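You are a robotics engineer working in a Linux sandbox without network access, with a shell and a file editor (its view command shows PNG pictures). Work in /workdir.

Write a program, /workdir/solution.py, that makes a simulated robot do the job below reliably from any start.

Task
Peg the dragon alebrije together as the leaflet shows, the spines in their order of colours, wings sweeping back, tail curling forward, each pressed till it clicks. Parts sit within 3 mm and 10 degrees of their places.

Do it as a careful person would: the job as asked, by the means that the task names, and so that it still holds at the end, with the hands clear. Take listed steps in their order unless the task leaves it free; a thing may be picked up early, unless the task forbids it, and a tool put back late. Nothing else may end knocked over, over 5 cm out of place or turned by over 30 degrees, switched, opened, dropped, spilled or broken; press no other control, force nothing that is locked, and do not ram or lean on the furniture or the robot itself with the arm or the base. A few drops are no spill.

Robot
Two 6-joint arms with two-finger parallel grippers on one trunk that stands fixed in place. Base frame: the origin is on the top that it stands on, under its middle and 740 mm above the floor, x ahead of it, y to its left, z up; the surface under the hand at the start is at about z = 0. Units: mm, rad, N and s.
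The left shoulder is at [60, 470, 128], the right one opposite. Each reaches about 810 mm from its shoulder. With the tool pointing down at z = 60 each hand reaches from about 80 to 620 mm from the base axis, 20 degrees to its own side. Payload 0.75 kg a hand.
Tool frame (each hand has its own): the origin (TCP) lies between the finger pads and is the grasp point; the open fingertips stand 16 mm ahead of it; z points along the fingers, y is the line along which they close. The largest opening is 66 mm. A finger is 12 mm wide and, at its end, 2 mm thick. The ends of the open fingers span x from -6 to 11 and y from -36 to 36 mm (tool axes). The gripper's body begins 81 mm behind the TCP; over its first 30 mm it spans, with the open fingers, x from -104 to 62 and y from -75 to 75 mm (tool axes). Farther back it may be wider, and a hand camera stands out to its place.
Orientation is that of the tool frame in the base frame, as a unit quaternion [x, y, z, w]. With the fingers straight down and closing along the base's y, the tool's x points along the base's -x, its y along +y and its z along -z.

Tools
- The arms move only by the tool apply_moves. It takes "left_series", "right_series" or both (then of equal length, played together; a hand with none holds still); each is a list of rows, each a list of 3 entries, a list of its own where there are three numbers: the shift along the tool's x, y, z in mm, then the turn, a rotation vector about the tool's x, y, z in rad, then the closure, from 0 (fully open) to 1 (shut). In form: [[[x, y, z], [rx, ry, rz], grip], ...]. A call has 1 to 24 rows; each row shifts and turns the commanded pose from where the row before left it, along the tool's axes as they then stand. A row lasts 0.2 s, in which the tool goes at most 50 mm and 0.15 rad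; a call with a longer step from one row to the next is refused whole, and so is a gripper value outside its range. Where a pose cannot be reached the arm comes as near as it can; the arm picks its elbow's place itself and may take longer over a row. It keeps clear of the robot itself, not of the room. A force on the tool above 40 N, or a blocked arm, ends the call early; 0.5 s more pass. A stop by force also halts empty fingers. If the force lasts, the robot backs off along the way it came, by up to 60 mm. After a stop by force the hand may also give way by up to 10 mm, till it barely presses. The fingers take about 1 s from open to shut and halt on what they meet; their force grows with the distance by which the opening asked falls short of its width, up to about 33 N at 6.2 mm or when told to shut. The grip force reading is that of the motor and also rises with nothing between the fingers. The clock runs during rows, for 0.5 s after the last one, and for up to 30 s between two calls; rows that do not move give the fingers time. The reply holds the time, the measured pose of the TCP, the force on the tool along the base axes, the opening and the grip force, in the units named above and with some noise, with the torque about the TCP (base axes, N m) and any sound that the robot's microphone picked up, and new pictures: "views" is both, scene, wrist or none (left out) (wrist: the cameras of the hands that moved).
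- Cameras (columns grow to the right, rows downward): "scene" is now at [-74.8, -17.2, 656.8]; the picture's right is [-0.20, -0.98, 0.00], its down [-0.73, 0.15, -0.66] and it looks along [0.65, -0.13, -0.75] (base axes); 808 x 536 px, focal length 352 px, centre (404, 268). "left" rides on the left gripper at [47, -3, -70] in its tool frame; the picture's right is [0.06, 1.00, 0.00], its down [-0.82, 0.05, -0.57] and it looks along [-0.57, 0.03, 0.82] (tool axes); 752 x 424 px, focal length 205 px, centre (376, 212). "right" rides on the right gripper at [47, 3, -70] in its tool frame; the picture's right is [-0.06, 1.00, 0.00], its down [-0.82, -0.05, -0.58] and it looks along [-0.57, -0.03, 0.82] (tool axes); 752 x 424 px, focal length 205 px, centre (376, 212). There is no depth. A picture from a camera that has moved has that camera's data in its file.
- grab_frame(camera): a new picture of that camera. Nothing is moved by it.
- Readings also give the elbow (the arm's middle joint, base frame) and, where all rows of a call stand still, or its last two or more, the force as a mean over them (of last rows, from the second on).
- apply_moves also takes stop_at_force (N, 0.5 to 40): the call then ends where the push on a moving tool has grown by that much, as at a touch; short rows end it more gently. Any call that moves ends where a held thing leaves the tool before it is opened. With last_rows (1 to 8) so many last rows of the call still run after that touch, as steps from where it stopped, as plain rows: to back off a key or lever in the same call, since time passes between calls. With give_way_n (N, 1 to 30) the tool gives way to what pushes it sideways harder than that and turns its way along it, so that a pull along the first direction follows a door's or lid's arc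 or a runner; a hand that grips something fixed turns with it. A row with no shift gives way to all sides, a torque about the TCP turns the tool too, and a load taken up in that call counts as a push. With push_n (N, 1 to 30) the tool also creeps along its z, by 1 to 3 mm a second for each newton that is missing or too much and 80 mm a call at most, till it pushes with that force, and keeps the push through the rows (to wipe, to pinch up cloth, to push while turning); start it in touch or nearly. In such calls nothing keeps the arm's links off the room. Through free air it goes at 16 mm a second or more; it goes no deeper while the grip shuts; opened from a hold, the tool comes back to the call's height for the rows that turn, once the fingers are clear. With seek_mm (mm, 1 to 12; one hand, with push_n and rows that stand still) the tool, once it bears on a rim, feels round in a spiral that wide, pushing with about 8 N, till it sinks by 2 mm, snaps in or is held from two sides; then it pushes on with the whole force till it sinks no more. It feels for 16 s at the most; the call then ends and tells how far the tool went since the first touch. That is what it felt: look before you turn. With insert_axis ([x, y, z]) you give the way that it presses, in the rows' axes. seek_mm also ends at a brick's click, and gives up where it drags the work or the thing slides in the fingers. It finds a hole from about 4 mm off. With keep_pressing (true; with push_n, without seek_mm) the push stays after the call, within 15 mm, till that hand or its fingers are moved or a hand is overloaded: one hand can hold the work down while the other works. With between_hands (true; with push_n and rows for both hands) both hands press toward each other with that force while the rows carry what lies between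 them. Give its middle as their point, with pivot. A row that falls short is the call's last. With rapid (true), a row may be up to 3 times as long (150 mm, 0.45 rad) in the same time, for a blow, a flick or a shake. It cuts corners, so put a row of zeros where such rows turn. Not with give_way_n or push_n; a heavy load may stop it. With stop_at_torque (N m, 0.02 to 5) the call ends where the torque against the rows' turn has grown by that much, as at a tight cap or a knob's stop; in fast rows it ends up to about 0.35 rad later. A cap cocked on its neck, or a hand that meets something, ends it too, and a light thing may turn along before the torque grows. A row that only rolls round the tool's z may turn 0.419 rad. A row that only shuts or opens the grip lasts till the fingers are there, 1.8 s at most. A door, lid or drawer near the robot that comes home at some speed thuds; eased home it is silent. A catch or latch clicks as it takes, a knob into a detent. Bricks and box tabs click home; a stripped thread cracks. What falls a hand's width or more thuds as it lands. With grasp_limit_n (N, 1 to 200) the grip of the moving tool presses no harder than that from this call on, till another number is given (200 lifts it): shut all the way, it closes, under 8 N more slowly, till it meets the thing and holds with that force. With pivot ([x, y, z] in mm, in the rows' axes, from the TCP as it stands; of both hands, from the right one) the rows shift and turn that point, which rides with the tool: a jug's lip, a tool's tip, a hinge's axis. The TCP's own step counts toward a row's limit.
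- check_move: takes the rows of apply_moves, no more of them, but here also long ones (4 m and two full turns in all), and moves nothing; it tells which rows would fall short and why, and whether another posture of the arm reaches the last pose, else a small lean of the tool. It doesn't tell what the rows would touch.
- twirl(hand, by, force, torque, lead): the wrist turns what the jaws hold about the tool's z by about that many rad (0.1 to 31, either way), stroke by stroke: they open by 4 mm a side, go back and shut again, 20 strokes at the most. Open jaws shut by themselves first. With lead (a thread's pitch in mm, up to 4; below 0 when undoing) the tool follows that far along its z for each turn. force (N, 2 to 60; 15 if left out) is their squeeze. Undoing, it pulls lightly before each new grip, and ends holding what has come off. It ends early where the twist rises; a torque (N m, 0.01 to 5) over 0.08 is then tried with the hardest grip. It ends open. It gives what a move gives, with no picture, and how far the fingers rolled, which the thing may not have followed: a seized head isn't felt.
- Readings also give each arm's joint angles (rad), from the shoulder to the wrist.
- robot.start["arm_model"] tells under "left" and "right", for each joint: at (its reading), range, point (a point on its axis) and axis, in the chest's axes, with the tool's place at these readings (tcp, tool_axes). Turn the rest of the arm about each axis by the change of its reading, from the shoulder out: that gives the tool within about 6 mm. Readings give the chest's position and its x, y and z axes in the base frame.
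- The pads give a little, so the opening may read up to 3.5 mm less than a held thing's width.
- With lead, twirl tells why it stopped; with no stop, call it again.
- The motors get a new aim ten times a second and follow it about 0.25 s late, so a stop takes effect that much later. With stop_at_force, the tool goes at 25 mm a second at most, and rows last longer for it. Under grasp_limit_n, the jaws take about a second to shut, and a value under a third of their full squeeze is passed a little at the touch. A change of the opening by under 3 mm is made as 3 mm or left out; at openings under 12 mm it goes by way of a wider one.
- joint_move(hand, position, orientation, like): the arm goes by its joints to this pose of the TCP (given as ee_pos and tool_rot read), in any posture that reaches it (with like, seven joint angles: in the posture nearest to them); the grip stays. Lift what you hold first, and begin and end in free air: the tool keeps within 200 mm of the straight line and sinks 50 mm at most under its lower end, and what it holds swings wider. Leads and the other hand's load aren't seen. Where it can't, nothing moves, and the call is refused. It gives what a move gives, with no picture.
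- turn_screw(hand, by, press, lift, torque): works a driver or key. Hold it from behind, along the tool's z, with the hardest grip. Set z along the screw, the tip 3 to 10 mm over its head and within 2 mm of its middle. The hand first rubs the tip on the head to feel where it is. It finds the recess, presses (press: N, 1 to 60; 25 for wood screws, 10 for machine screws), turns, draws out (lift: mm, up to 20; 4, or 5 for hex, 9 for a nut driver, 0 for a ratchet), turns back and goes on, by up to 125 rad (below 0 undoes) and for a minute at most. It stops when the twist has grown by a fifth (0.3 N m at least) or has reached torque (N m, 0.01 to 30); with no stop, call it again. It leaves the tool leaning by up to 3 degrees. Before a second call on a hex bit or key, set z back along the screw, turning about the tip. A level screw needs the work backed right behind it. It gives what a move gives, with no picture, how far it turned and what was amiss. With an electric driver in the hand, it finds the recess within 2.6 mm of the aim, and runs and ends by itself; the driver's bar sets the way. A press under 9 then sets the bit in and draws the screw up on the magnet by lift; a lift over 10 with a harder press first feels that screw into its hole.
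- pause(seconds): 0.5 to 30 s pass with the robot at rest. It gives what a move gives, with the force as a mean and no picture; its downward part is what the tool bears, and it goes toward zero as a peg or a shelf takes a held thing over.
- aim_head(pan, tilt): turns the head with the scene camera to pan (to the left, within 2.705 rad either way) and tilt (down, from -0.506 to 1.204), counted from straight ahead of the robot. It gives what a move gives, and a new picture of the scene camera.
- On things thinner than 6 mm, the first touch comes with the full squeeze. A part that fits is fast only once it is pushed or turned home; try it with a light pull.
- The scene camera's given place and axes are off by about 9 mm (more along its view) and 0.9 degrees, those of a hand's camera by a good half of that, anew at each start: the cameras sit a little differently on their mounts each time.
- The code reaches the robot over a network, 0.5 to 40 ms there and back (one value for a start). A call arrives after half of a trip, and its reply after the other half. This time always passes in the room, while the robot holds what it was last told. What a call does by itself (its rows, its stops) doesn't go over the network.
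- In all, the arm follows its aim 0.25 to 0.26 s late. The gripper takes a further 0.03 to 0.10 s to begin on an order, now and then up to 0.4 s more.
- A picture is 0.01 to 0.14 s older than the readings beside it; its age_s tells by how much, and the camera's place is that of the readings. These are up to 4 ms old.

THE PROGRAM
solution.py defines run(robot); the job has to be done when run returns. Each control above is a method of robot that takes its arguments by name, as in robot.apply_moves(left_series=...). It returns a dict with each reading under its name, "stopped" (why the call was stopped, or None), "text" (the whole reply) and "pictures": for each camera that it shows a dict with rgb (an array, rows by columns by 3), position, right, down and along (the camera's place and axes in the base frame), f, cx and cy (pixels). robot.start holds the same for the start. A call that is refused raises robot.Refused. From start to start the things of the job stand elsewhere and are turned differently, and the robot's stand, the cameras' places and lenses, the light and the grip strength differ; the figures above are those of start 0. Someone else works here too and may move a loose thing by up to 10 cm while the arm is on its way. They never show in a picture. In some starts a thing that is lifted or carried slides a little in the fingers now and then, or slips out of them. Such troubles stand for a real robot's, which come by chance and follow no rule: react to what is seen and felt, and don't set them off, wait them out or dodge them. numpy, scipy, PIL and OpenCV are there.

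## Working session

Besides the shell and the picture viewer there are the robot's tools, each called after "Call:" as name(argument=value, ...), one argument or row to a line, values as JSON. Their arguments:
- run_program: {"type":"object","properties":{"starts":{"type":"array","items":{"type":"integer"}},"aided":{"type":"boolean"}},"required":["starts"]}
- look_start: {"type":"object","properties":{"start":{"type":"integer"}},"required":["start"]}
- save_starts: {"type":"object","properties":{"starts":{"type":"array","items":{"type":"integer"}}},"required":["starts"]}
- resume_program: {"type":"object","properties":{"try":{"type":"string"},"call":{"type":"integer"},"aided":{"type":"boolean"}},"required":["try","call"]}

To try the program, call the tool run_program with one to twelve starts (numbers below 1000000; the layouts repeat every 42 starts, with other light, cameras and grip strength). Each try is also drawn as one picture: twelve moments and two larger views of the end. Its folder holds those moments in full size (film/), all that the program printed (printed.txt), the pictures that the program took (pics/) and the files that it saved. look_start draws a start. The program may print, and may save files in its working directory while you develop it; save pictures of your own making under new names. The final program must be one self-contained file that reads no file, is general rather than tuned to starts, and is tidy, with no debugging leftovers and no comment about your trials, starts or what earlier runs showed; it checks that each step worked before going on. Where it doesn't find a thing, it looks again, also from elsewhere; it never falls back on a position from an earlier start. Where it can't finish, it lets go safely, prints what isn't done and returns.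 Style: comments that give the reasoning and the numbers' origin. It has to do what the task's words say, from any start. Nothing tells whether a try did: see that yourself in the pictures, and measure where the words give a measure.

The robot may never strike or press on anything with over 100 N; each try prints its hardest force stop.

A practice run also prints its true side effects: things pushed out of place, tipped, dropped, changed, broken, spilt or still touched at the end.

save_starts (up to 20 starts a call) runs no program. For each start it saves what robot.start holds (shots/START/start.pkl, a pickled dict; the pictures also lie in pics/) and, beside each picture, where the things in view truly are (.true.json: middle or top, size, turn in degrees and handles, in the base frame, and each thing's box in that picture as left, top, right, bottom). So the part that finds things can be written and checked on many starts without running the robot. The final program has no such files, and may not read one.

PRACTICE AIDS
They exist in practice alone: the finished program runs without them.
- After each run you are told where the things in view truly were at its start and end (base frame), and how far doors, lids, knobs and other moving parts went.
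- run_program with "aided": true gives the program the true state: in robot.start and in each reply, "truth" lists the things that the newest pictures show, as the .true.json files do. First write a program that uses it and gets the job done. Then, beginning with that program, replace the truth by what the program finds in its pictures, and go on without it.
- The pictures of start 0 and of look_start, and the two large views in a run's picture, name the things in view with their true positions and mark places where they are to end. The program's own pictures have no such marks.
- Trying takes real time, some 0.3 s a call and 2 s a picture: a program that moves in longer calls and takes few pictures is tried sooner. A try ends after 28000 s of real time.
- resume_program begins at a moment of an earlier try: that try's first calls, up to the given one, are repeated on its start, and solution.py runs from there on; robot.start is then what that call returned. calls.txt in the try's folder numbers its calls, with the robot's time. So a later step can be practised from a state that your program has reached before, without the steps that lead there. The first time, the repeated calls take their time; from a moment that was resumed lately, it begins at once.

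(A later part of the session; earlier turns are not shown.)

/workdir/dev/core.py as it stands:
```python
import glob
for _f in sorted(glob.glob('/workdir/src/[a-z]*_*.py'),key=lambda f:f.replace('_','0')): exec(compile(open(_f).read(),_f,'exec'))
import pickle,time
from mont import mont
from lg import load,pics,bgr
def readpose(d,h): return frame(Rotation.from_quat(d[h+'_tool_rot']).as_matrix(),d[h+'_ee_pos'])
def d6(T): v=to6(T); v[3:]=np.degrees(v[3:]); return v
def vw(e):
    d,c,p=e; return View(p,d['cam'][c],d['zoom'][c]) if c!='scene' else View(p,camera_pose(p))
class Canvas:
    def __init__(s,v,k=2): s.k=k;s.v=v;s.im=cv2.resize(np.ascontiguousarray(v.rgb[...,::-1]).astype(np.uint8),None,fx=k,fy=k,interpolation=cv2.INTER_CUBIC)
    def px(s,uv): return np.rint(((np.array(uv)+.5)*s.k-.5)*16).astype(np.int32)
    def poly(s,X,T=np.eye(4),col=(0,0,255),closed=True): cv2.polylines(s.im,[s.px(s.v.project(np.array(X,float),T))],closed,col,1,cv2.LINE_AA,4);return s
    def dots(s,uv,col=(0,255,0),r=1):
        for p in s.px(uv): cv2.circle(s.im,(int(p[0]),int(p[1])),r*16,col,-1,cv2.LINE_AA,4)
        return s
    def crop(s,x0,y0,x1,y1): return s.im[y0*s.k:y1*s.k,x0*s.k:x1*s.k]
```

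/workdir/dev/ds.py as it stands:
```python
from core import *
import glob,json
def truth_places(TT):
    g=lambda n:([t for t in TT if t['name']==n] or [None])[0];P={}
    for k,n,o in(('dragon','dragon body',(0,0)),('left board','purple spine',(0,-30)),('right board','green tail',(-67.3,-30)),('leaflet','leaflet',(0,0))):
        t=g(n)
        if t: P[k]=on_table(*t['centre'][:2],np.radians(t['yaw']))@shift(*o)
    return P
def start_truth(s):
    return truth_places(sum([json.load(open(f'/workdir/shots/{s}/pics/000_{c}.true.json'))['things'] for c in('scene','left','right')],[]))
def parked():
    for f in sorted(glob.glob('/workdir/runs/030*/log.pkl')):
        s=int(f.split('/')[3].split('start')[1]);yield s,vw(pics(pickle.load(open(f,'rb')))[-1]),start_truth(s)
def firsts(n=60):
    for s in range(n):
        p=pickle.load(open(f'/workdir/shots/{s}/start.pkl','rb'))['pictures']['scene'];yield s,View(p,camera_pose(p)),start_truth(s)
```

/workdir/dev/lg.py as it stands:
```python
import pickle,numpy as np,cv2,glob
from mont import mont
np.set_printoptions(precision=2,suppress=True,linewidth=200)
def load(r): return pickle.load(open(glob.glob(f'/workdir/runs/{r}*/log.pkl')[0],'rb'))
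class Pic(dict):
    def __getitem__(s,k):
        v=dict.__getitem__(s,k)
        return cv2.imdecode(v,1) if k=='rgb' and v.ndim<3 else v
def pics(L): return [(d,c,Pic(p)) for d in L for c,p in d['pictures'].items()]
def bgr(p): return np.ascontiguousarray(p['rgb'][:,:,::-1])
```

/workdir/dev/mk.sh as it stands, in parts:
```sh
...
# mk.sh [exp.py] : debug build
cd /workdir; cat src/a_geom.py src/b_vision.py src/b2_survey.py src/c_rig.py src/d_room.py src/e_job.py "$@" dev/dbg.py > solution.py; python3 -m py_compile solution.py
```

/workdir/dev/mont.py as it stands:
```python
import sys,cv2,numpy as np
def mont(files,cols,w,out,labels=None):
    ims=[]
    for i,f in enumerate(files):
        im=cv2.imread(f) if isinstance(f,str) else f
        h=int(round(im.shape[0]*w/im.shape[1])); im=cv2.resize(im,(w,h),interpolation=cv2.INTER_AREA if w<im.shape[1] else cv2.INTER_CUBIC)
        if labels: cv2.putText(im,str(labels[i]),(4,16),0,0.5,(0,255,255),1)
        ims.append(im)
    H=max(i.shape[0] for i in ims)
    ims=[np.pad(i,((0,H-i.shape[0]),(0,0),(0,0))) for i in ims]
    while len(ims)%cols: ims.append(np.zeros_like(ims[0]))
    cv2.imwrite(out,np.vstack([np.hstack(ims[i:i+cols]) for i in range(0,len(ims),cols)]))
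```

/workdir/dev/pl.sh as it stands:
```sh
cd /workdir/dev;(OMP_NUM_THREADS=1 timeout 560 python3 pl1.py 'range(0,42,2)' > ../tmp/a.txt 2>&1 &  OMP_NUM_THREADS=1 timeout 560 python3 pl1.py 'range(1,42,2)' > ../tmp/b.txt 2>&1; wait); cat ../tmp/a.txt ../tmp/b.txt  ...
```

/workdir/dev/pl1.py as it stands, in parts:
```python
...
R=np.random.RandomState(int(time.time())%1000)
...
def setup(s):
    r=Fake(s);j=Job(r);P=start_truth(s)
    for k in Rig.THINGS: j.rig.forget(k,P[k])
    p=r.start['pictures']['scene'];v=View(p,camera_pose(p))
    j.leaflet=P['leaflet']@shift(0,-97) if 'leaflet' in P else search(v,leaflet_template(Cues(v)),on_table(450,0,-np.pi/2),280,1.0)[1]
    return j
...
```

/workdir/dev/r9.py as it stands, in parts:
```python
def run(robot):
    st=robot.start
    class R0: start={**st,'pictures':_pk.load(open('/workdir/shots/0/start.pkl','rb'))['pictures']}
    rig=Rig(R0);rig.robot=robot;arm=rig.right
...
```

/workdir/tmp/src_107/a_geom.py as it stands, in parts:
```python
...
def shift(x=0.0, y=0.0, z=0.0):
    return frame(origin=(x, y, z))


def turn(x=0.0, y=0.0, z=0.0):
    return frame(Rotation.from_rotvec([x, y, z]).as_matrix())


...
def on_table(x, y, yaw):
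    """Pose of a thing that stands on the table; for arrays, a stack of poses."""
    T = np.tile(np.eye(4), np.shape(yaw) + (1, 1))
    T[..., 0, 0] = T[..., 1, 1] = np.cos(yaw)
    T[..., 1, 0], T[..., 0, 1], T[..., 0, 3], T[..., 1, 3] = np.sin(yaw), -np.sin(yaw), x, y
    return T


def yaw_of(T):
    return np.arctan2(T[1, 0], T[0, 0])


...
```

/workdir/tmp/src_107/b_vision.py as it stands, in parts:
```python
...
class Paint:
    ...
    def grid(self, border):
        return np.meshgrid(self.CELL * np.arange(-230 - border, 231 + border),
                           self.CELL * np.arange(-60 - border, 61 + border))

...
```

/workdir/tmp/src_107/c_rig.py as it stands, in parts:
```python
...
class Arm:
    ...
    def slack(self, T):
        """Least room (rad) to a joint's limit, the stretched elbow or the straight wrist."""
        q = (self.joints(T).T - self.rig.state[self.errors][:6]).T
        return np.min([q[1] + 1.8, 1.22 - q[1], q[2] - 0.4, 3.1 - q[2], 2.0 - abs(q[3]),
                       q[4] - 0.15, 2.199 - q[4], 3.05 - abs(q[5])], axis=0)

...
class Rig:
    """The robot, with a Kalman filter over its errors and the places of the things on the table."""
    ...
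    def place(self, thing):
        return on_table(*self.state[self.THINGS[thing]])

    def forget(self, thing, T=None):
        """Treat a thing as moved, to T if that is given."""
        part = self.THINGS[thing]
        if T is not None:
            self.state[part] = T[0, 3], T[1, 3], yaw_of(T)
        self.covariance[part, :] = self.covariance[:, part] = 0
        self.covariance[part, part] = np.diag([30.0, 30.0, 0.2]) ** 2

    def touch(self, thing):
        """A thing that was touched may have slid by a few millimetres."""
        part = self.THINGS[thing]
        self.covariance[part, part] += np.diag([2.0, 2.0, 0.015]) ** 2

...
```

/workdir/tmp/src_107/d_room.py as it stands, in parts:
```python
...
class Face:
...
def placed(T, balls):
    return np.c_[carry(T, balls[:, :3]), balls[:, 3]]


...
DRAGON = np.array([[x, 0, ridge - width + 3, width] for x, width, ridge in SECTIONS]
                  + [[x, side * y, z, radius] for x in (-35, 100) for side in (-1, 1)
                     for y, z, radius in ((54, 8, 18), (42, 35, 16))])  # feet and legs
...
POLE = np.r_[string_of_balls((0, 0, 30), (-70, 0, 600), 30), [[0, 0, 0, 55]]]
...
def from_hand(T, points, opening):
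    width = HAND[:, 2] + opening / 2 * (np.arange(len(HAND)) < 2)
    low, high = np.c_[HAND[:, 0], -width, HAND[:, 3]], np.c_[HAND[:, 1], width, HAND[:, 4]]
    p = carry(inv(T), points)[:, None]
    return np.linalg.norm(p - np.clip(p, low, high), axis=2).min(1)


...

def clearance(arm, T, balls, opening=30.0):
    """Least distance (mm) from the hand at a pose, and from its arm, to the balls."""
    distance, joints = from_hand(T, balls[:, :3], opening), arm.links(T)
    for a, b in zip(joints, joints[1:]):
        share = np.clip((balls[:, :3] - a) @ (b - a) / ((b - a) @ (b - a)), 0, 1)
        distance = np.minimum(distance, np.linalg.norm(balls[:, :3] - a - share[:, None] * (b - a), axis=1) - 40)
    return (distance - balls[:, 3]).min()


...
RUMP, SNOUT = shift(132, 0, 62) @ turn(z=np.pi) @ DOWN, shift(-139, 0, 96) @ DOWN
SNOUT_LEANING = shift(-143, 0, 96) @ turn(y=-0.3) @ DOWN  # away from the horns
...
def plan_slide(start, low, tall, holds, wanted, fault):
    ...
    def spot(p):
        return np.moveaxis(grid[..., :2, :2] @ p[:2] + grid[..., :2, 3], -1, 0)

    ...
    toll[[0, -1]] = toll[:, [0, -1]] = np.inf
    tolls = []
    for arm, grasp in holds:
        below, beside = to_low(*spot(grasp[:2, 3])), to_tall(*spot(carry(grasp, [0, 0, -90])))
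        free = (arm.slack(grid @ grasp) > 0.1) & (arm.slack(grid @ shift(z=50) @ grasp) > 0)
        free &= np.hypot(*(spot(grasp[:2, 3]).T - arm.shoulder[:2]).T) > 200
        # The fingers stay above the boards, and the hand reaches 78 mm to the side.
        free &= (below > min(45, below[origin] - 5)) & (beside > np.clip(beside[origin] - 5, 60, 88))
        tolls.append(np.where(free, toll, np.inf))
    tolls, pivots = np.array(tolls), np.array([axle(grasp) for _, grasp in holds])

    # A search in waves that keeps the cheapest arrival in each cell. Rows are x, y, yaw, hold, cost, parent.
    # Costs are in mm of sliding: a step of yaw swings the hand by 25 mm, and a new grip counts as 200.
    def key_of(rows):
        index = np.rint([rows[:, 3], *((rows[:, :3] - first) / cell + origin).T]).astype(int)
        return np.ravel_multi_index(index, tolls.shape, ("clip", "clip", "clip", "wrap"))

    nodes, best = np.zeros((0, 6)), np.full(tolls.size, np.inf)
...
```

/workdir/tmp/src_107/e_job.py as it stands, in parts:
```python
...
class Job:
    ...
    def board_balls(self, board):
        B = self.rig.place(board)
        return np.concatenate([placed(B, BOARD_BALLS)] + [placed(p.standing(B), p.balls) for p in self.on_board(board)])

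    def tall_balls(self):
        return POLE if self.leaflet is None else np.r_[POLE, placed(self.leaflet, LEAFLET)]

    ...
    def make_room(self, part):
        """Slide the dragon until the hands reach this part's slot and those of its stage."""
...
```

```bash
cd /workdir && cat > dev/pp.py <<'EOF'
from core import *
st=pickle.load(open('/workdir/shots/0/start.pkl','rb'))
class R0: start=st
rig=Rig(R0);arm=rig.right
D=on_table(162,-17,np.radians(27))
T=D@SNOUT_LEANING
for z in (0,20,60,85):
    P=shift(z=z)@T
    print(z,P[:3,3].round(),round(clearance(arm,P,POLE,66),1),round((from_hand(P,POLE[:,:3],66)-POLE[:,3]).min(),1),POLE[(from_hand(P,POLE[:,:3],66)-POLE[:,3]).argmin()].round(), round(arm.slack(P),2))
o=pickle.load(open('../runs/110_start1087/probe.pkl','rb'))
for n,c,T,t in o:
    if 'every' not in t:
        d=from_hand(T,POLE[:,:3],66)-POLE[:,3]
        print(n,round(c),T[:3,3].round(),round(np.degrees(yaw_of(T))),POLE[d.argmin()].round(),t[:200].replace('\n',' '))
EOF
cd dev && python3 pp.py | head -c 3000; cd ..; head -c 1500 runs/107_start1087/printed.txt; grep -n "" runs/107_start1087/calls.txt | sed -n 1,2p
```

```text
0 [ 35. -82.  96.] -11.4 -11.4 [-18.   0. 172.  30.] 0.92
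20 [ 35. -82. 116.] -10.2 -10.2 [-20.   0. 193.  30.] 0.98
60 [ 35. -82. 156.] -8.0 -8.0 [-25.   0. 234.  30.] 0.95
85 [ 35. -82. 181.] -6.8 -6.8 [-28.   0. 254.  30.] 0.87
lean 20 [112.  69.  96.] 153 [-18.   0. 172.  30.] right hand would fall short: row 2 (row 2: the arm is stretched; short by 5.0 mm and 0.0 rad; another posture of the arm reaches the last pose)
lean 18 [102.  66.  96.] 138 [-15.   0. 152.  30.] right hand would fall short: row 2, 3 (row 2: the arm is stretched; short by 19.0 mm and 0.0 rad; another posture of the arm reaches the last pose)
snout -21 [10. 69. 96.] 115 [-20.   0. 193.  30.] right hand would fall short: row 2 (row 2: the arm is stretched; short by 12.0 mm and 0.0 rad; no clear posture reaches the last pose from here)
snout -19 [ 29. -45.  96.] 169 [-20.   0. 193.  30.] right hand would fall short: row 3 (row 3: the arm would meet the robot's body; short by 4.0 mm and 0.0 rad; no clear posture reaches the last pose from here; it does with the tool turned by [0.14, -0
rump -19 [69. 43. 62.] 131 [-12.   0. 132.  30.] right hand would fall short: row 3 (row 3: the arm would meet the robot's body; short by 4.0 mm and 0.0 rad; no clear posture reaches the last pose from here; it does with the tool turned by [0.017, 0
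rump -17 [ 61. -45.  62.] -95 [-15.   0. 152.  30.] right hand would fall short: row 3 (row 3: the arm would meet the robot's body; short by 6.0 mm and 0.0 rad; no clear posture reaches the last pose from here; it does with the tool turned by [0.017, 0
tail: the right arm fell short
tail: the right arm fell short
tail: the right arm fell short
tail: the right arm fell short
tail: the right arm fell short
tail: the robot refused a move (it found no way there; nothing moved)
tail: the right arm fell short
tail: the right arm fell short
Not done: tail, wing, wing
1:1 3.8 s apply_moves
2:2 6.1 s apply_moves
```

```bash
cd /workdir && cmp solution.py tmp/solution_107.py && echo same; cat dev/pl1.py | head -60
```

```text
same
from ds import *
import ds,core,sys
core.dbg=lambda *a:None
R=np.random.RandomState(int(time.time())%1000)
class Fake:
    Refused=KeyError
    def __init__(s,k): s.start=pickle.load(open(f'/workdir/shots/{k}/start.pkl','rb'))
def setup(s):
    r=Fake(s);j=Job(r);P=start_truth(s)
    for k in Rig.THINGS: j.rig.forget(k,P[k])
    p=r.start['pictures']['scene'];v=View(p,camera_pose(p))
    j.leaflet=P['leaflet']@shift(0,-97) if 'leaflet' in P else search(v,leaflet_template(Cues(v)),on_table(450,0,-np.pi/2),280,1.0)[1]
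    return j
def dry(j):
    fm=lambda D:f'({D[0,3]:.0f},{D[1,3]:.0f},{np.degrees(yaw_of(D)):.0f})'
    o=[fm(j.rig.place('dragon'))]
    def slide(arm,grasp,poses): j.rig.forget('dragon',poses[-1]@on_table(np.sign(grasp[0,3])*-4+4*R.randn(),4*R.randn(),0.035*R.randn()));o.append(f"{arm.name[0]}{'R' if grasp is RUMP else 'S'}{len(poses)}")
    j.slide=slide
    for i,p in enumerate(j.parts):
        if i in(0,7,11): o.append('|');rooms=[]
        try: j.make_room(p)
        except Trouble as t: o.append(f'FAIL{i}')
        g=j.best_grasp(p,j.rig.place('dragon'))
        fixed=clearance(j.arm_for(p),p.standing(j.rig.place(p.board))@g[1],j.tall_balls())
        if fixed<15: o.append(f'tight{i}:{fixed:.0f}')
        rooms.append(g[0]);p.state='home'
        if i in(6,10,13): o.append(f'r{min(rooms):.0f}')
    return ' '.join(o)
if __name__=='__main__':
  for s in eval(sys.argv[1]):
    t0=time.time();print(s,dry(setup(s)),f'{time.time()-t0:.0f}s',flush=True)
```

```bash
cd /workdir && python3 - <<'EOF'
s=open('src/d_room.py').read()
s=s.replace('''def clearance(arm, T, balls, opening=30.0):''','''def pole_clearance(poses):
    """Room between the open hand and the pole at a stack of poses. At about -12, check_move tells of a touch."""
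    return np.min([from_hand(np.eye(4), np.einsum("nij,ni->nj", poses[:, :3, :3], ball[:3] - poses[:, :3, 3]), 66)
                   - ball[3] for ball in POLE], axis=0)


def clearance(arm, T, balls, opening=30.0):''',1)
s=s.replace('''        tolls.append(np.where(free, toll, np.inf))
''','''        # The robot will not go nearer to its own pole however tight the table is, so that gets the exact test.
        near = free & (np.hypot(*spot(grasp[:2, 3])) < 200)
        room = np.full(toll.shape, np.inf)
        room[near] = pole_clearance(grid[near] @ grasp)
        tolls.append(np.where(free & (room > -4), toll + np.maximum(20 - room, 0) / 4, np.inf))
''',1)
open('src/d_room.py','w').write(s)
EOF
cat > dev/pp2.py <<'EOF'
from pl1 import *
def state(D,k=7+4):
    j=setup(1087%42)
    j.rig.forget('left board',on_table(275,211,np.radians(-53)));j.rig.forget('right board',on_table(358,-411,np.radians(-79)))
    j.rig.forget('dragon',D)
    for p in j.parts[:k]: p.state='home'
    return j
fm=lambda D:f'({D[0,3]:.0f},{D[1,3]:.0f},{np.degrees(yaw_of(D)):.0f})'
for D in [on_table(162,-17,np.radians(27))]*2:
    j=state(D);o=[];t0=time.time()
    def slide(arm,grasp,poses):
        c=pole_clearance(np.array([j.rig.place('dragon')]+poses)@grasp).min()
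        j.rig.forget('dragon',poses[-1]@on_table(np.sign(grasp[0,3])*-4+4*R.randn(),4*R.randn(),0.035*R.randn()));o.append(f"{arm.name[0]}{'R' if grasp is RUMP else 'S'}{len(poses)} c{c:.0f} {fm(poses[-1])}")
    j.slide=slide
    try: j.make_room(j.parts[11])
    except Trouble as t: o.append('FAIL')
    print(o,round(time.time()-t0))
EOF
cd dev && python3 pp2.py 2>&1 | tail -5; cat ../runs/107_start1087/printed.txt | wc -l; grep -c . ../shots/37/pics/*.json | head -3
```

```text
['lR1 c117 (142,-22,34)', 'rS3 c19 (167,-37,60)', 'lR4 c82 (125,-108,62)'] 7
['lR1 c117 (142,-22,34)', 'rS3 c9 (167,-42,55)', 'lR4 c90 (135,-114,63)'] 7
9
../shots/37/pics/000_left.json:1
../shots/37/pics/000_left.true.json:1
../shots/37/pics/000_right.json:1
```

```bash
cd /workdir && bash dev/pl.sh
```

```text
0 (364,-81,84) | rS8 r20 | r26 | lR11 r62 5s
2 (203,-167,176) | rR7 rS12 r47 | r30 | lR7 r41 7s
4 (240,33,144) | r63 | rS7 lR6 r30 | r21 5s
6 (296,48,103) | r22 | r22 | lR9 r66 3s
8 (276,-155,-14) | rR9 rS6 r34 | r30 | lR3 r67 8s
10 (292,-106,74) | rS9 r27 | r30 | lR8 r29 5s
12 (299,32,95) | r40 | r16 | lR7 r34 3s
14 (305,-84,157) | rS10 r30 | r8 | r22 3s
16 (251,11,-160) | r41 | rR3 lS6 rR3 r28 | r21 7s
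18 (259,49,155) | r78 | lR9 lR6 r23 | r52 5s
20 (252,-147,-18) | rR9 rS5 r18 | r23 | rR3 r54 7s
22 (238,2,-116) | rR3 r19 | lS10 rR4 r16 | r31 7s
24 (220,-120,123) | rS6 r19 | r11 | lR6 r65 5s
26 (273,-23,-109) | rR4 r34 | lS9 rR7 r23 | r28 9s
28 (280,-55,136) | rS5 r56 | r24 | lR3 r32 5s
30 (252,-58,-87) | rR6 r32 | lS4 rR7 lR6 lS7 lR11 r30 | r10 19s
32 (324,-4,-117) | rR5 r66 | lS12 rR5 r30 | r22 8s
34 (249,49,-129) | r49 | lS9 rR3 r21 | r13 5s
36 (239,-75,-4) | rR6 rS2 r46 | r30 | lR10 r48 9s
38 (314,95,-161) | r41 | lS9 lR10 r29 | r35 6s
40 (232,41,147) | r72 | rS3 r30 | lR9 lR6 r39 8s
1 (179,27,-81) | rR8 lS6 r26 | r23 | lR9 rR3 r43 10s
3 (241,-11,-166) | r29 | lR4 rR1 rS4 lR5 r20 | r51 10s
5 (291,-23,79) | rS3 r55 | r25 | lR7 r25 5s
7 (298,-7,69) | rS3 r53 | r19 | lR11 r60 5s
9 (219,-46,51) | rS2 r46 | r26 | lR8 r48 5s
11 (252,61,158) | r84 | lR9 lR9 rR4 r30 | r47 7s
13 (276,20,-145) | r39 | lS7 rS3 lR4 r29 | r28 9s
15 (174,-52,106) | rS3 r28 | r30 | lR6 r48 4s
17 (304,37,-134) | r35 | lS6 rS2 r19 | r21 5s
19 (272,45,23) | r36 | lR10 r30 | r23 3s
21 (228,88,-131) | r34 | lS9 lS5 rR5 rS1 r24 | r21 12s
23 (261,-41,36) | rS2 r40 | r30 | lR7 r73 6s
25 (282,15,154) | r43 | rS7 r26 | lR8 r18 6s
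27 (280,-50,-102) | rR6 r31 | lS9 rR4 r25 | r16 9s
29 (223,-2,128) | r33 | r30 | lR3 r30 3s
31 (236,-104,50) | rS8 r45 | r30 | lR6 r38 6s
33 (203,-15,66) | r46 | r11 | lR5 r38 3s
35 (251,52,-47) | rR2 lS8 r39 | r13 | lR10 r49 7s
37 (276,-98,-127) | lS4 rR9 rR7 r29 | r13 | rS3 lR5 r71 12s
39 (241,-72,-158) | rR8 rS4 r44 | r25 | lR3 r37 7s
41 (221,-112,-69) | rS3 rR9 rR6 r41 | r30 | lR9 r46 10s
```

```bash
cd /workdir && cat > dev/pl2.py <<'EOF'
from pl1 import *
import pl1
seed=int(sys.argv[1]);R=np.random.RandomState(seed);t00=time.time()
fm=lambda D:f'({D[0,3]:.0f},{D[1,3]:.0f},{np.degrees(yaw_of(D)):.0f})'
n=bad=0
while time.time()-t00<float(sys.argv[2]):
    s=int(R.choice([37,37,1,15,33,30,41,2,9,24,3,21,16,22,26]+list(range(42)))) ;j=setup(s);o=[fm(j.rig.place('dragon'))];worst=[99]
    def slide(arm,grasp,poses):
        worst.append(pole_clearance(np.array([j.rig.place('dragon')]+poses)@grasp).min())
        j.rig.forget('dragon',poses[-1]@on_table(np.sign(grasp[0,3])*-4+7*R.randn(),7*R.randn(),0.06*R.randn()));o.append(f"{arm.name[0]}{'R' if grasp is RUMP else 'S'}{len(poses)}")
    j.slide=slide;when=R.randint(0,20);fail=False
    for i,p in enumerate(j.parts):
        if i==when:
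            for _ in range(50):
                a=R.uniform(0,7);D=shift(*R.uniform(40,100)*np.array([np.cos(a),np.sin(a)]))@j.rig.place('dragon')@turn(z=R.uniform(-.3,.3))
                b=placed(D,DRAGON);ob=np.r_[j.tall_balls(),j.board_balls('left board'),j.board_balls('right board')]
                if (np.linalg.norm(b[:,None,:3]-ob[:,:3],axis=2)-b[:,3:]-ob[:,3]).min()>3 and b[:,0].min()>0: j.rig.forget('dragon',D);o.append(f'moved{i}'+fm(D));break
        if i in(0,7,11): o.append('|')
        try: j.make_room(p)
        except Trouble as t: o.append(f'FAIL{i}'+fm(j.rig.place('dragon')));fail=True;break
        p.state='home'
    n+=1;bad+=fail
    if fail or min(worst)<3 or len(o)>14: print(s,' '.join(o),round(min(worst)),flush=True)
print('n',n,'bad',bad)
EOF
cd dev; (OMP_NUM_THREADS=1 timeout 570 python3 pl2.py 1 480 > ../tmp/a.txt 2>&1 & OMP_NUM_THREADS=1 timeout 570 python3 pl2.py 2 480 > ../tmp/b.txt 2>&1; wait); cat ../tmp/a.txt ../tmp/b.txt | head -c 4000
```

```text
26 (273,-23,-109) | rR4 | lS8 rS1 lR3 moved11(292,-42,-167) | -1
3 (241,-11,-166) | moved7(329,12,-168) | rR3 lR1 rR2 lS3 lS1 rR6 lS7 rR4 lR3 lR1 rS4 rR4 lR3 | 23
8 (276,-155,-14) | rR9 rS6 moved1(170,-35,14) | lR2 rS2 lR4 | -1
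n 56 bad 0
25 (282,15,154) | | rS7 | lR8 moved12(281,44,165) FAIL13(281,44,165) 30
3 (241,-11,-166) | | lR4 lR5 lS6 rR6 rR2 rS2 rS1 moved9(310,0,163) lR7 rS1 rS1 rS1 lR4 | 27
n 59 bad 1
```

```bash
cd /workdir && sed -n 480,730p src/e_job.py
```

```text
            self.grip(part, max(part.grasps, key=lambda grasp: min(room_at(arm, part.standing(B) @ grasp, others), 25)))
            start = arm.tool()
            try:
                for _ in range(2):  # the second time makes up what friction has kept back
                    arm.shove([shift(*np.r_[way, 0] + (start - arm.tool())[:3, 3]) @ arm.command])
                    dbg('DRAWN', part.name, way, (arm.tool() - start)[:3, 3], arm.force, arm.opening)
            finally:
                self.rig.forget(board, shift(*(arm.tool() - start)[:2, 3]) @ self.rig.place(board))
                arm.open_to(part.opening)
            arm.rise(100)
            self.locate(arm, board)

    def pick(self, part):
        arm = self.arm_for(part)
        self.rig.clicked = False
        part.hold = self.grip(part, self.best_grasp(part, self.rig.place("dragon"))[1])
        part.state, part.dots = "hand", part.hold.dots
        start, board = arm.tool(), inv(arm.tool()) @ self.rig.place(part.board)
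        if part.lean:  # a leaning peg binds in its socket
            peg = part.standing(self.rig.place(part.board)) @ shift(z=-PEG / 2)
            arm.jump(peg @ turn(y=-part.lean / 2) @ inv(peg) @ arm.command)
        picture = arm.rise(80, look=True)["pictures"][arm.name]
        self.rig.touch(part.board)
        self.check_hold(arm, picture)
        lying, lifted = (stands_out(arm.view(picture), T) for T in (self.rig.place(part.board), arm.tool() @ board))
        dbg('  board', round(1000 * lying), round(1000 * lifted))
        if lifted < lying + 0.01:
            self.observe(arm, part.board, picture)
            return
        arm.move(shift(z=4) @ start, stride=6)
        self.rig.forget(part.board)
        # Where the board has dropped off on the way down, the peg now stands on top of it, and the part is kept.
        if arm.tool()[2, 3] < start[2, 3] + 9:
            arm.open_to(part.opening)
            part.state, part.hold = "board", None
        raise Trouble(f"the board came up with the {part.name}")

    def depth(self, part):
        """How far the peg of a held part reaches into its slot."""
        T = inv(part.seated(self.rig.place("dragon"))) @ self.arm_for(part).tool() @ part.hold.pose
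        return PEG - T[2, 3]

    def insert(self, part):
        """Set the peg into its slot, feeling round where it meets the rim, press it there and let go."""
        arm = self.arm_for(part)

        def target(x, y, height):
            return part.seated(self.rig.place("dragon")) @ shift(x, y, height + PEG) @ inv(part.hold.pose)

        # Where the camera would look past an end of the dragon, the first look is taken from nearer its middle.
        eye = carry(inv(self.rig.place("dragon")) @ target(0, 0, 0), EYE)[0]
        self.approach(arm, "dragon", lambda: target(np.clip(eye, -140, 130) - eye, 0, 64))
        arm.move(target(0, 0, 55), target(0, 0, 24), stride=20)
        for x, y in FEELING:
            picture = arm.look()
            self.check_hold(arm, picture)
            self.observe(arm, "dragon", picture)
            arm.hover(target(x, y, 4), carry(part.hold.pose, [0, 0, -PEG]), 0.55)
            step, free = self.depth(part) - 3.5, min(arm.force[2], 5)
            log = [self.depth(part)]  # dbg(
            # The rim stops the tip at a depth of about 1 mm; friction alone may hold the arm up too.
            for _ in range(7):
                arm.jump(shift(z=step) @ arm.command)
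                step, depth = -2, self.depth(part)
                log += [depth, arm.force[2]]  # dbg(
                if depth > 6.5 or arm.force[2] > free + (4 if depth < 4 else 8):
                    break
            dbg('PECK', part.name, (x, y), round(free), np.array(log))
            self.rig.touch("dragon")
            if depth > 6.5 or self.rig.clicked:
                # The fingers begin to slip at about 24 N, and their tips are to stay 3 mm up. A horn, on which
                # they slip sooner, is only let down into its hole.
                self.push(part, () if part.name == "horn" else FORCES[:-1], 16 + 3, self.slant(part))
            if part.state != "hand":
                part.misses = 0
                arm.rise(part.top[1] + 30)
                return
            part.hold.knock()
            arm.rise(25)
        part.misses += 1
        raise Trouble(f"the {part.name} did not find its slot")

    def slant(self, part):
        """Straight down, a push near either end would tip the dragon, unless it is held.

        So it is slanted toward the middle of the feet (x = 30): by 20 degrees at the tail, too little to slide them.
        """
        return 0 if self.holder else (30 - SLOTS[part.slot, 0]) / 310

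    def push(self, part, forces, floor, slant=0.0, plumb=False):
        """Press harder and harder until a click, or until the TCP is less than floor mm over the slot. Then let go.

        A top-heavy part that has swung in the fingers can seem half way in while it stands on the rim. In the slot,
        the lightest push takes a peg over 10 mm deep; where it does not, the part stays in the hand.
        """
        arm, on_rim = self.arm_for(part), False
        command, start = arm.command, arm.tool()
        way = (inv(start) @ self.rig.place("dragon"))[:3, :3] @ [slant, 0, -1] / np.hypot(slant, 1)
        self.rig.touch("dragon")
        try:
            for force in forces:
                if on_rim or self.rig.clicked or arm.tool()[2, 3] < SLOTS[part.slot, 2] + floor:
                    break
                # The soft arm gives sideways under load, which cocks a part that is pressed on top: steer that back.
                back = plumb * np.clip((inv(arm.tool()) @ start)[:3, 3], [-3, -3, 0], [3, 3, 0])
                arm.play([[back.round(1).tolist(), [0, 0, 0], arm.grip]] + arm.still(5),
                         push_n=force, insert_axis=way.round(3).tolist())
                dbg('  press', force, round(start[2, 3] - arm.tool()[2, 3], 1), arm.force, arm.opening, part.held and round(self.depth(part), 1))
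                on_rim = part.held and part.lean > 0 and not self.rig.clicked and self.depth(part) < 8
            arm.jump(command @ shift(z=(inv(start) @ arm.tool())[2, 3] + 2))
        finally:  # whatever happens, the hand must not lift the dragon by a part that is in its slot
            if not on_rim:
                if arm.opening > 1:
                    arm.open_to(part.thickness + 22)
                part.state, part.hold = "home" if self.rig.clicked else "slot", None

    def take_horn(self, part, height):
        """Shut the fingers on a horn that stands in its hole, so much above its first grip. Returns the view of it."""
        arm = self.arm_for(part)
        target = shift(z=height) @ part.seated(self.rig.place("dragon")) @ part.grasps[0]
        arm.hover(target, np.array([2.5, 0, 16]), 0.9)
        picture = arm.open_to(0, look=True)["pictures"][arm.name]
        dbg('horn', height, arm.opening, arm.force)
        if arm.opening < 2:
            part.misses += 1
            raise Trouble("the horn is not between the fingers")
        return arm.own_view(picture)

    def turn_horn(self, part, angle):
        """Turn a gripped horn about its axis. Where the hand has no room that way, it takes hold from further back."""
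        arm, grasp = self.arm_for(part), part.grasps[0]
        command, start = arm.command, arm.tool()
        around = np.r_[self.tall_balls(), arm_balls(self.holder, self.holder.tool())]
        for back in (0, angle / 2, angle):
            begin, end = (inv(grasp) @ turn(z=a) @ grasp for a in (-back, angle - back))
            if min(room_at(arm, start @ begin, around), room_at(arm, start @ end, around)) > 0:
                if back:
                    arm.open_to(part.opening)
                    arm.jump(command @ begin)
                    arm.open_to(0)
                arm.jump(command @ end)
                dbg('  turned from', np.degrees(back), arm.opening, arm.force)
                return

    def turn_back(self, part):
        """A horn may have rolled between the pads or on dropping into its hole. While it is loose, that is undone."""
        for _ in range(3):
            try:
                # The same grip as on the board shows the dots to about a degree. Unclicked, it stands 1.5 mm high.
                spin = part.dots.spin(self.take_horn(part, 1.5), inv(part.grasps[0]))
                dbg('SPUN', round(np.degrees(spin)), [round(np.degrees(wrap(np.radians(t['yaw']) - yaw_of(self.rig.place('dragon'))))) for t in _LOG[-1].get('truth', []) if 'horn' in t['name'] and np.linalg.norm((t['centre'] - self.right.tool()[:3, 3])[:2]) < 12])
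                if abs(spin) < 0.06:
                    return
                self.turn_horn(part, -np.clip(spin, -0.5, 0.5))  # further round, a finger nears the other horn
            finally:
                self.arm_for(part).open_to(part.opening)

    def press_on_cone(self, part):
        """A horn's point is too small to press on. Fingers that shut on its steep upper part wedge there instead."""
        arm = self.arm_for(part)

        def target(height):
            return shift(z=height) @ part.seated(self.rig.place("dragon")) @ part.grasps[0]

        arm.open_to(part.opening)
        self.approach(arm, "dragon", lambda: target(70))
        arm.move(target(36), stride=20)
        self.turn_back(part)
        self.take_horn(part, 26)
        self.push(part, FORCES, 34)
        arm.rise(50)

    def press_on_top(self, part):
        """Where the part slips in the grip before it clicks, the shut fingertips press on its top."""
        arm, grasp = self.arm_for(part), self.best_grasp(part, self.rig.place("dragon"))[1]

        def target(height, lean):
            top = part.seated(self.rig.place("dragon")) @ shift(part.top[0], 0, part.top[1])
            out = arm.outward(top)
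            axes = turn(lean * out[1], -lean * out[0]) @ top @ turn(z=yaw_of(grasp @ DOWN)) @ DOWN
            return frame(axes[:3, :3], top[:3, 3]) @ shift(-2.5, 0, -18 - height)

        # Far out, a tall part's top is only reached with the wrist leaning toward the shoulder.
        lean = next((lean for lean in (0, 0.07, 0.14, 0.21) if arm.slack(target(36, lean)) > 0), 0.28)
        arm.open_to(30)
        self.approach(arm, "dragon", lambda: target(30, lean))
        arm.open_to(0)
        arm.hover(target(8, lean), np.array([2.5, 0, 18]), 0.7)
        floor = part.top[1] + 18 - 6  # shut fingertips reach 18 mm ahead; 6 mm under its top, they have missed the part
        if part.name == "tail":
            # The arm is far stiffer along its own line than across it. There the full slant would drag the tip
            # 12 mm and jam the peg; a good half of it is enough to keep the feet down.
            in_line = abs(arm.outward(arm.tool()) @ self.rig.place("dragon")[:2, 0])
            self.push(part, FORCES, floor, self.slant(part) * (1 - 0.45 * in_line))
        else:
            self.push(part, FORCES, floor, plumb=True)
        part.misses += arm.tool()[2, 3] < SLOTS[part.slot, 2] + floor
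        arm.rise(30)

    def hold_down(self, arm):
        """Let this arm's fingertips press the rump onto the table; with None, neither."""
        if self.holder not in (None, arm):
            holder, self.holder = self.holder, None
            self.rig.touch("dragon")
            holder.jump(holder.command)
            holder.rise(60)
        if arm is not self.holder:
            self.park(self.other(arm))
            arm.open_to(16)
            self.approach(arm, "dragon", lambda: shift(z=60) @ self.rig.place("dragon") @ BACK)
            arm.move(shift(z=25) @ self.rig.place("dragon") @ BACK)
            arm.hover(shift(z=8) @ self.rig.place("dragon") @ BACK, np.zeros(3), 2)
            self.holder = arm
            arm.play(arm.still(6), push_n=7, keep_pressing=True)
            self.rig.touch("dragon")
            dbg('hold', arm.force, d6(inv(self.rig.place("dragon") @ BACK) @ arm.tool()))
            if np.linalg.norm((arm.tool() - self.rig.place("dragon") @ BACK)[:3, 3]) > 9:
                raise Trouble(f"the {arm.name} hand has missed the rump")

    def mount(self, part):
        arm = self.arm_for(part)
        if part.state == "board":
            self.draw_out(self.left)
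            self.draw_out(self.right)
        if part.state != "slot":
            self.make_room(part)
        self.hold_down(self.other(arm) if self.needs_hold(part) else None)
        if not self.holder:
            self.park(self.other(arm))
        if part.state == "board":
            self.pick(part)
        if part.state == "hand":
            self.insert(part)
        if part.state == "slot" and part.name == "horn":
            self.press_on_cone(part)
        if part.state == "slot":
            self.press_on_top(part)
        if part.state != "home":
            raise Trouble(f"the {part.name} has not clicked")

    # ----- a part that has slipped -----

    def meet(self, first, options):
        """Bring one hand to where the other can come to it, both leaning as little as may be.

        Each option is a pose of the second hand in the first one's tool frame. Returns the one chosen.
        """
        second = self.other(first)
        self.park(second)
        turns = np.array([turn(z=yaw) @ turn(y=lean) @ DOWN @ turn(z=roll)
                          for yaw, roll in lattice(*[np.arange(0, 6.2, 0.26)] * 2) for lean in (0.5, 0.8, 1.1)])
```

```bash
cd /workdir && bash dev/mk.sh && tail -3 solution.py && cat dev/final.sh && cat dev/mk.sh
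```

```text
            t=min(ts,key=lambda t:np.linalg.norm(t['centre']-c))
            return f"c{c.round()} off{((c-t['centre'])@T[:3,:3]).round(1)} tilt {np.degrees(np.arccos(T[2,2])):.0f}/{t['tilt']} yaw {np.degrees(yaw_of(T)):.0f}/{t['yaw']}"
    return f'c{c.round()} no truth'
#!/bin/bash
# final build: sources without the debug lines -> $1 (default solution.py)
cd /workdir; python3 - "${1:-solution.py}" <<'P'
import sys
parts=[open('src/'+f+'.py').read() for f in('a_geom','b_vision','b2_survey','c_rig','d_room','e_job')]
s='\n\n\n'.join(''.join(l for l in p.splitlines(True) if 'dbg(' not in l).strip('\n') for p in parts)+'\n'
open(sys.argv[1],'w').write(s);compile(s,'x','exec');print(len(s.splitlines()),'lines, longest',max(map(len,s.splitlines())))
P
#!/bin/bash
# mk.sh [exp.py] : debug build
cd /workdir; cat src/a_geom.py src/b_vision.py src/b2_survey.py src/c_rig.py src/d_room.py src/e_job.py "$@" dev/dbg.py > solution.py; python3 -m py_compile solution.py
```

Call:
run_program(
  starts=[1087,1095,1086,2011],
  aided=true,
)

```text
start 1087: the program ran to its end; ended at 887 s after 621 calls; force stops 0; side effects: none; picture: runs/111_start1087/film.png
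truly, at the start (base frame, mm): dragon body middle [276.0, -98.0, 62.0], turned -127.0 degrees; red spine middle [276.0, 280.0, 28.0], turned -53.0 degrees; orange spine middle [243.0, 224.0, 31.0], turned -53.0 degrees; yellow spine middle [336.0, 200.0, 34.0], turned -53.0 degrees; green spine middle [303.0, 144.0, 35.0], turned -53.0 degrees; blue spine middle [213.0, 264.0, 34.0], turned -53.0 degrees; purple spine middle [306.0, 240.0, 31.0], turned -53.0 degrees; pink spine middle [273.0, 184.0, 28.0], turned -53.0 degrees; white horn middle [328.0, -444.0, 34.0], turned -79.0 degrees; yellow ear middle [309.0, -346.0, 39.0], turned -79.0 degrees; orange wing middle [354.0, -370.0, 56.0], turned -79.0 degrees; white horn middle [338.0, -493.0, 34.0], turned -79.0 degrees; yellow ear middle [319.0, -395.0, 39.0], turned -79.0 degrees; orange wing middle [394.0, -362.0, 56.0], turned -79.0 degrees; green tail middle [400.0, -473.0, 63.0], turned -79.0 degrees; wing drying board middle [358.0, -413.0, 9.0], turned -79.0 degrees
truly, at the end (base frame, mm): dragon body middle [129.0, -85.0, 62.0], turned 58.0 degrees; red spine middle [110.0, -117.0, 96.0], turned 58.0 degrees; orange spine middle [123.0, -96.0, 101.0], turned 58.0 degrees; yellow spine middle [135.0, -76.0, 104.0], turned 58.0 degrees; green spine middle [148.0, -55.0, 105.0], turned 58.0 degrees; blue spine middle [161.0, -34.0, 103.0], turned 58.0 degrees; purple spine middle [174.0, -13.0, 99.0], turned 58.0 degrees; pink spine middle [187.0, 8.0, 94.0], turned 58.0 degrees; white horn middle [54.0, -182.0, 137.0], turned 59.0 degrees; yellow ear middle [67.0, -147.0, 145.0], turned 58.0 degrees; orange wing middle [163.0, -87.0, 125.0], turned 58.0 degrees; white horn middle [77.0, -196.0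, 137.0], turned 57.0 degrees; yellow ear middle [101.0, -169.0, 145.0], turned 58.0 degrees; orange wing middle [114.0, -56.0, 125.0], turned 58.0 degrees; green tail middle [211.0, 46.0, 124.0], turned 58.0 degrees; wing drying board middle [358.0, -412.0, 9.0], turned -78.0 degrees
All parts have clicked home.

start 1095: the program ran to its end; ended at 893 s after 601 calls; force stops 0; side effects: none; picture: runs/111_start1095/film.png
truly, at the start (base frame, mm): dragon body middle [241.0, -11.0, 62.0], turned -166.0 degrees; red spine middle [277.0, 299.0, 28.0], turned -76.0 degrees; orange spine middle [225.0, 260.0, 31.0], turned -76.0 degrees; yellow spine middle [301.0, 202.0, 34.0], turned -76.0 degrees; green spine middle [249.0, 163.0, 35.0], turned -76.0 degrees; blue spine middle [212.0, 308.0, 34.0], turned -76.0 degrees; purple spine middle [289.0, 250.0, 31.0], turned -76.0 degrees; pink spine middle [237.0, 211.0, 28.0], turned -76.0 degrees; white horn middle [209.0, -376.0, 34.0], turned -59.0 degrees; yellow ear middle [158.0, -291.0, 39.0], turned -59.0 degrees; orange wing middle [208.0, -298.0, 56.0], turned -59.0 degrees; white horn middle [235.0, -419.0, 34.0], turned -59.0 degrees; yellow ear middle [183.0, -334.0, 39.0], turned -59.0 degrees; orange wing middle [243.0, -277.0, 56.0], turned -59.0 degrees; green tail middle [287.0, -379.0, 63.0], turned -59.0 degrees; wing drying board middle [226.0, -337.0, 9.0], turned -59.0 degrees
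truly, at the end (base frame, mm): dragon body middle [257.0, -74.0, 62.0], turned 175.0 degrees; red spine middle [295.0, -77.0, 96.0], turned 175.0 degrees; orange spine middle [270.0, -75.0, 101.0], turned 175.0 degrees; yellow spine middle [246.0, -73.0, 104.0], turned 175.0 degrees; green spine middle [222.0, -71.0, 105.0], turned 175.0 degrees; blue spine middle [197.0, -69.0, 103.0], turned 174.0 degrees; purple spine middle [173.0, -66.0, 99.0], turned 174.0 degrees; pink spine middle [148.0, -64.0, 94.0], turned 174.0 degrees; white horn middle [377.0, -98.0, 137.0], turned 173.0 degrees; yellow ear middle [341.0, -101.0, 145.0], turned 175.0 degrees; orange wing middle [244.0, -44.0, 125.0], turned 175.0 degrees; white horn middle [380.0, -71.0, 137.0], turned 170.0 degrees; yellow ear middle [344.0, -62.0, 145.0], turned 175.0 degrees; orange wing middle [238.0, -101.0, 125.0], turned 175.0 degrees; green tail middle [103.0, -60.0, 124.0], turned 175.0 degrees; wing drying board middle [230.0, -329.0, 9.0], turned -58.0 degrees
All parts have clicked home.

start 1086: the program ran to its end; ended at 890 s after 629 calls; force stops 0; side effects: none; picture: runs/111_start1086/film.png
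truly, at the start (base frame, mm): dragon body middle [239.0, -75.0, 62.0], turned -4.0 degrees; red spine middle [504.0, 242.0, 28.0], turned -120.0 degrees; orange spine middle [439.0, 251.0, 31.0], turned -120.0 degrees; yellow spine middle [453.0, 156.0, 34.0], turned -120.0 degrees; green spine middle [389.0, 164.0, 35.0], turned -120.0 degrees; blue spine middle [465.0, 294.0, 34.0], turned -120.0 degrees; purple spine middle [478.0, 199.0, 31.0], turned -120.0 degrees; pink spine middle [414.0, 207.0, 28.0], turned -120.0 degrees; white horn middle [270.0, -496.0, 34.0], turned -76.0 degrees; yellow ear middle [246.0, -399.0, 39.0], turned -76.0 degrees; orange wing middle [292.0, -420.0, 56.0], turned -76.0 degrees; white horn middle [282.0, -544.0, 34.0], turned -76.0 degrees; yellow ear middle [258.0, -447.0, 39.0], turned -76.0 degrees; orange wing middle [331.0, -411.0, 56.0], turned -76.0 degrees; green tail middle [343.0, -521.0, 63.0], turned -76.0 degrees; wing drying board middle [298.0, -463.0, 9.0], turned -76.0 degrees
truly, at the end (base frame, mm): dragon body middle [130.0, -90.0, 62.0], turned 54.0 degrees; red spine middle [108.0, -120.0, 96.0], turned 54.0 degrees; orange spine middle [123.0, -100.0, 101.0], turned 54.0 degrees; yellow spine middle [137.0, -81.0, 104.0], turned 54.0 degrees; green spine middle [152.0, -61.0, 105.0], turned 54.0 degrees; blue spine middle [166.0, -41.0, 103.0], turned 54.0 degrees; purple spine middle [181.0, -21.0, 99.0], turned 54.0 degrees; pink spine middle [195.0, -2.0, 94.0], turned 53.0 degrees; white horn middle [48.0, -180.0, 137.0], turned 54.0 degrees; yellow ear middle [64.0, -147.0, 145.0], turned 54.0 degrees; orange wing middle [164.0, -94.0, 125.0], turned 54.0 degrees; white horn middle [69.0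, -196.0, 137.0], turned 52.0 degrees; yellow ear middle [96.0, -171.0, 145.0], turned 54.0 degrees; orange wing middle [117.0, -59.0, 125.0], turned 53.0 degrees; green tail middle [222.0, 35.0, 124.0], turned 53.0 degrees; wing drying board middle [306.0, -460.0, 9.0], turned -77.0 degrees
All parts have clicked home.

start 2011: the program ran to its end; ended at 1063 s after 698 calls; force stops 0; side effects: none; picture: runs/111_start2011/film.png
truly, at the start (base frame, mm): dragon body middle [276.0, -99.0, 62.0], turned -127.0 degrees; red spine middle [276.0, 280.0, 28.0], turned -53.0 degrees; orange spine middle [243.0, 224.0, 31.0], turned -53.0 degrees; yellow spine middle [336.0, 200.0, 34.0], turned -53.0 degrees; green spine middle [303.0, 144.0, 35.0], turned -53.0 degrees; blue spine middle [213.0, 264.0, 34.0], turned -53.0 degrees; purple spine middle [306.0, 240.0, 31.0], turned -53.0 degrees; pink spine middle [273.0, 184.0, 28.0], turned -53.0 degrees; white horn middle [328.0, -444.0, 34.0], turned -79.0 degrees; yellow ear middle [309.0, -346.0, 39.0], turned -79.0 degrees; orange wing middle [354.0, -370.0, 56.0], turned -79.0 degrees; white horn middle [338.0, -493.0, 34.0], turned -79.0 degrees; yellow ear middle [318.0, -395.0, 39.0], turned -79.0 degrees; orange wing middle [394.0, -362.0, 56.0], turned -79.0 degrees; green tail middle [400.0, -473.0, 63.0], turned -79.0 degrees; wing drying board middle [358.0, -413.0, 9.0], turned -79.0 degrees
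truly, at the end (base frame, mm): dragon body middle [174.0, -99.0, 62.0], turned 35.0 degrees; red spine middle [143.0, -121.0, 96.0], turned 35.0 degrees; orange spine middle [163.0, -107.0, 101.0], turned 35.0 degrees; yellow spine middle [183.0, -92.0, 104.0], turned 35.0 degrees; green spine middle [203.0, -78.0, 105.0], turned 35.0 degrees; blue spine middle [223.0, -64.0, 103.0], turned 35.0 degrees; purple spine middle [243.0, -50.0, 99.0], turned 35.0 degrees; pink spine middle [263.0, -36.0, 94.0], turned 35.0 degrees; white horn middle [67.0, -158.0, 137.0], turned 30.0 degrees; yellow ear middle [92.0, -132.0, 145.0], turned 35.0 degrees; orange wing middle [204.0, -113.0, 125.0], turned 35.0 degrees; white horn middle [82.0, -180.0, 137.0], turned 31.0 degrees; yellow ear middle [115.0, -165.0, 145.0], turned 35.0 degrees; orange wing middle [171.0, -66.0, 125.0], turned 35.0 degrees; green tail middle [301.0, -10.0, 124.0], turned 35.0 degrees; wing drying board middle [361.0, -411.0, 9.0], turned -79.0 degrees
horn: there is no room to work on the horn
All parts have clicked home.
```

```bash
cd /workdir; cp tmp/solution_107.py solution.py; grep -a -E "SLIDE|^.{0,12}room|slid off|TROUBLE" runs/111_start2011/dbg.txt | cut -c1-130 | head -70; for s in 1087 1095 1086 2011; do echo $s; grep -a -E "SPUN" runs/111_start$s/dbg.txt | cut -c1-80; done
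```

```text
[25 80] room red spine -31
[25 80] SLIDE left -139.0 [4, 16] [232.7  -94.54] -97.66064195040232
[40 106] slid off by [ 0.91 -2.45  0.    0.    0.   -2.7 ]
[40 106] room red spine -30
[40 106] SLIDE right 132.0 [14, 3] [244.16 -28.45] -167.85781126809763
[57 139] slid off by [ -1.11 -13.28   0.     0.     0.     6.9 ]
[57 139] room red spine 6
[57 139] SLIDE left 132.0 [6, 3] [278.33  20.67] 154.0452399493501
[72 170] slid off by [  0.22 -12.66   0.     0.     0.     6.22]
[72 170] room red spine 8
[72 170] SLIDE left 132.0 [1, 4] [288.64  36.06] 152.76210983455482
[87 191] slid off by [-1.87 -1.73  0.    0.    0.    0.98]
[87 191] room red spine 6
[87 191] SLIDE left 132.0 [2] [308.9  17.8] 168.74702342401963
[99 212] slid off by [-0.61  2.44  0.    0.    0.   -1.95]
[99 212] room red spine 19
[140 262] room orange spine 19
[172 305] room yellow spine 16
[203 349] room green spine 14
[239 394] room blue spine 42
[272 437] room purple spine 41
[319 502] room pink spine 42
[354 545] room horn -30
[354 545] TROUBLE there is no room to work on the horn
[357 559] room horn -30
[357 559] SLIDE right 132.0 [6, 7, 4] [326.08  -6.32] -149.519055854424
[370 588] slid off by [-2.25 13.13  0.    0.    0.   -5.06]
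[370 588] room horn -31
[370 588] SLIDE right 132.0 [3, 6, 10] [351.76 -24.46] -132.07576883804106
[383 608] slid off by [-4.34  6.59  0.    0.    0.   -3.65]
[383 608] room horn -58
[383 608] SLIDE right 132.0 [2, 11, 10] [371.98 -27.81] -120.72624366828886
[396 628] slid off by [-1.88  2.98  0.    0.    0.   -2.39]
[396 628] room horn -86
[396 628] SLIDE left -139.0 [12, 10] [ 265.71 -143.51] -33.114722478157375
[413 666] slid off by [ 3.78 -7.36  0.    0.    0.   -5.18]
[413 666] room horn -42
[413 666] SLIDE right 132.0 [11] [ 187.01 -106.12] 44.202705238518924
[431 704] slid off by [-4.41 17.73  0.    0.    0.   -8.35]
[431 704] room horn 29
[492 786] room horn 30
[537 844] room ear 30
[568 884] room ear 30
[595 921] room tail 55
[635 978] room wing 75
[667 1019] room wing 112
1087
[396 588] SPUN 1 [1]
[440 645] SPUN -1 [0]
1095
[355 557] SPUN -7 [-9]
[362 564] SPUN 0 [-1]
[416 630] SPUN -1 [-4]
1086
[373 549] SPUN 23 [24]
[378 554] SPUN 0 [0]
[428 615] SPUN -7 [-7]
[433 619] SPUN 0 [0]
2011
[478 771] SPUN -3 [-3]
[523 828] SPUN -1 [-3]
```

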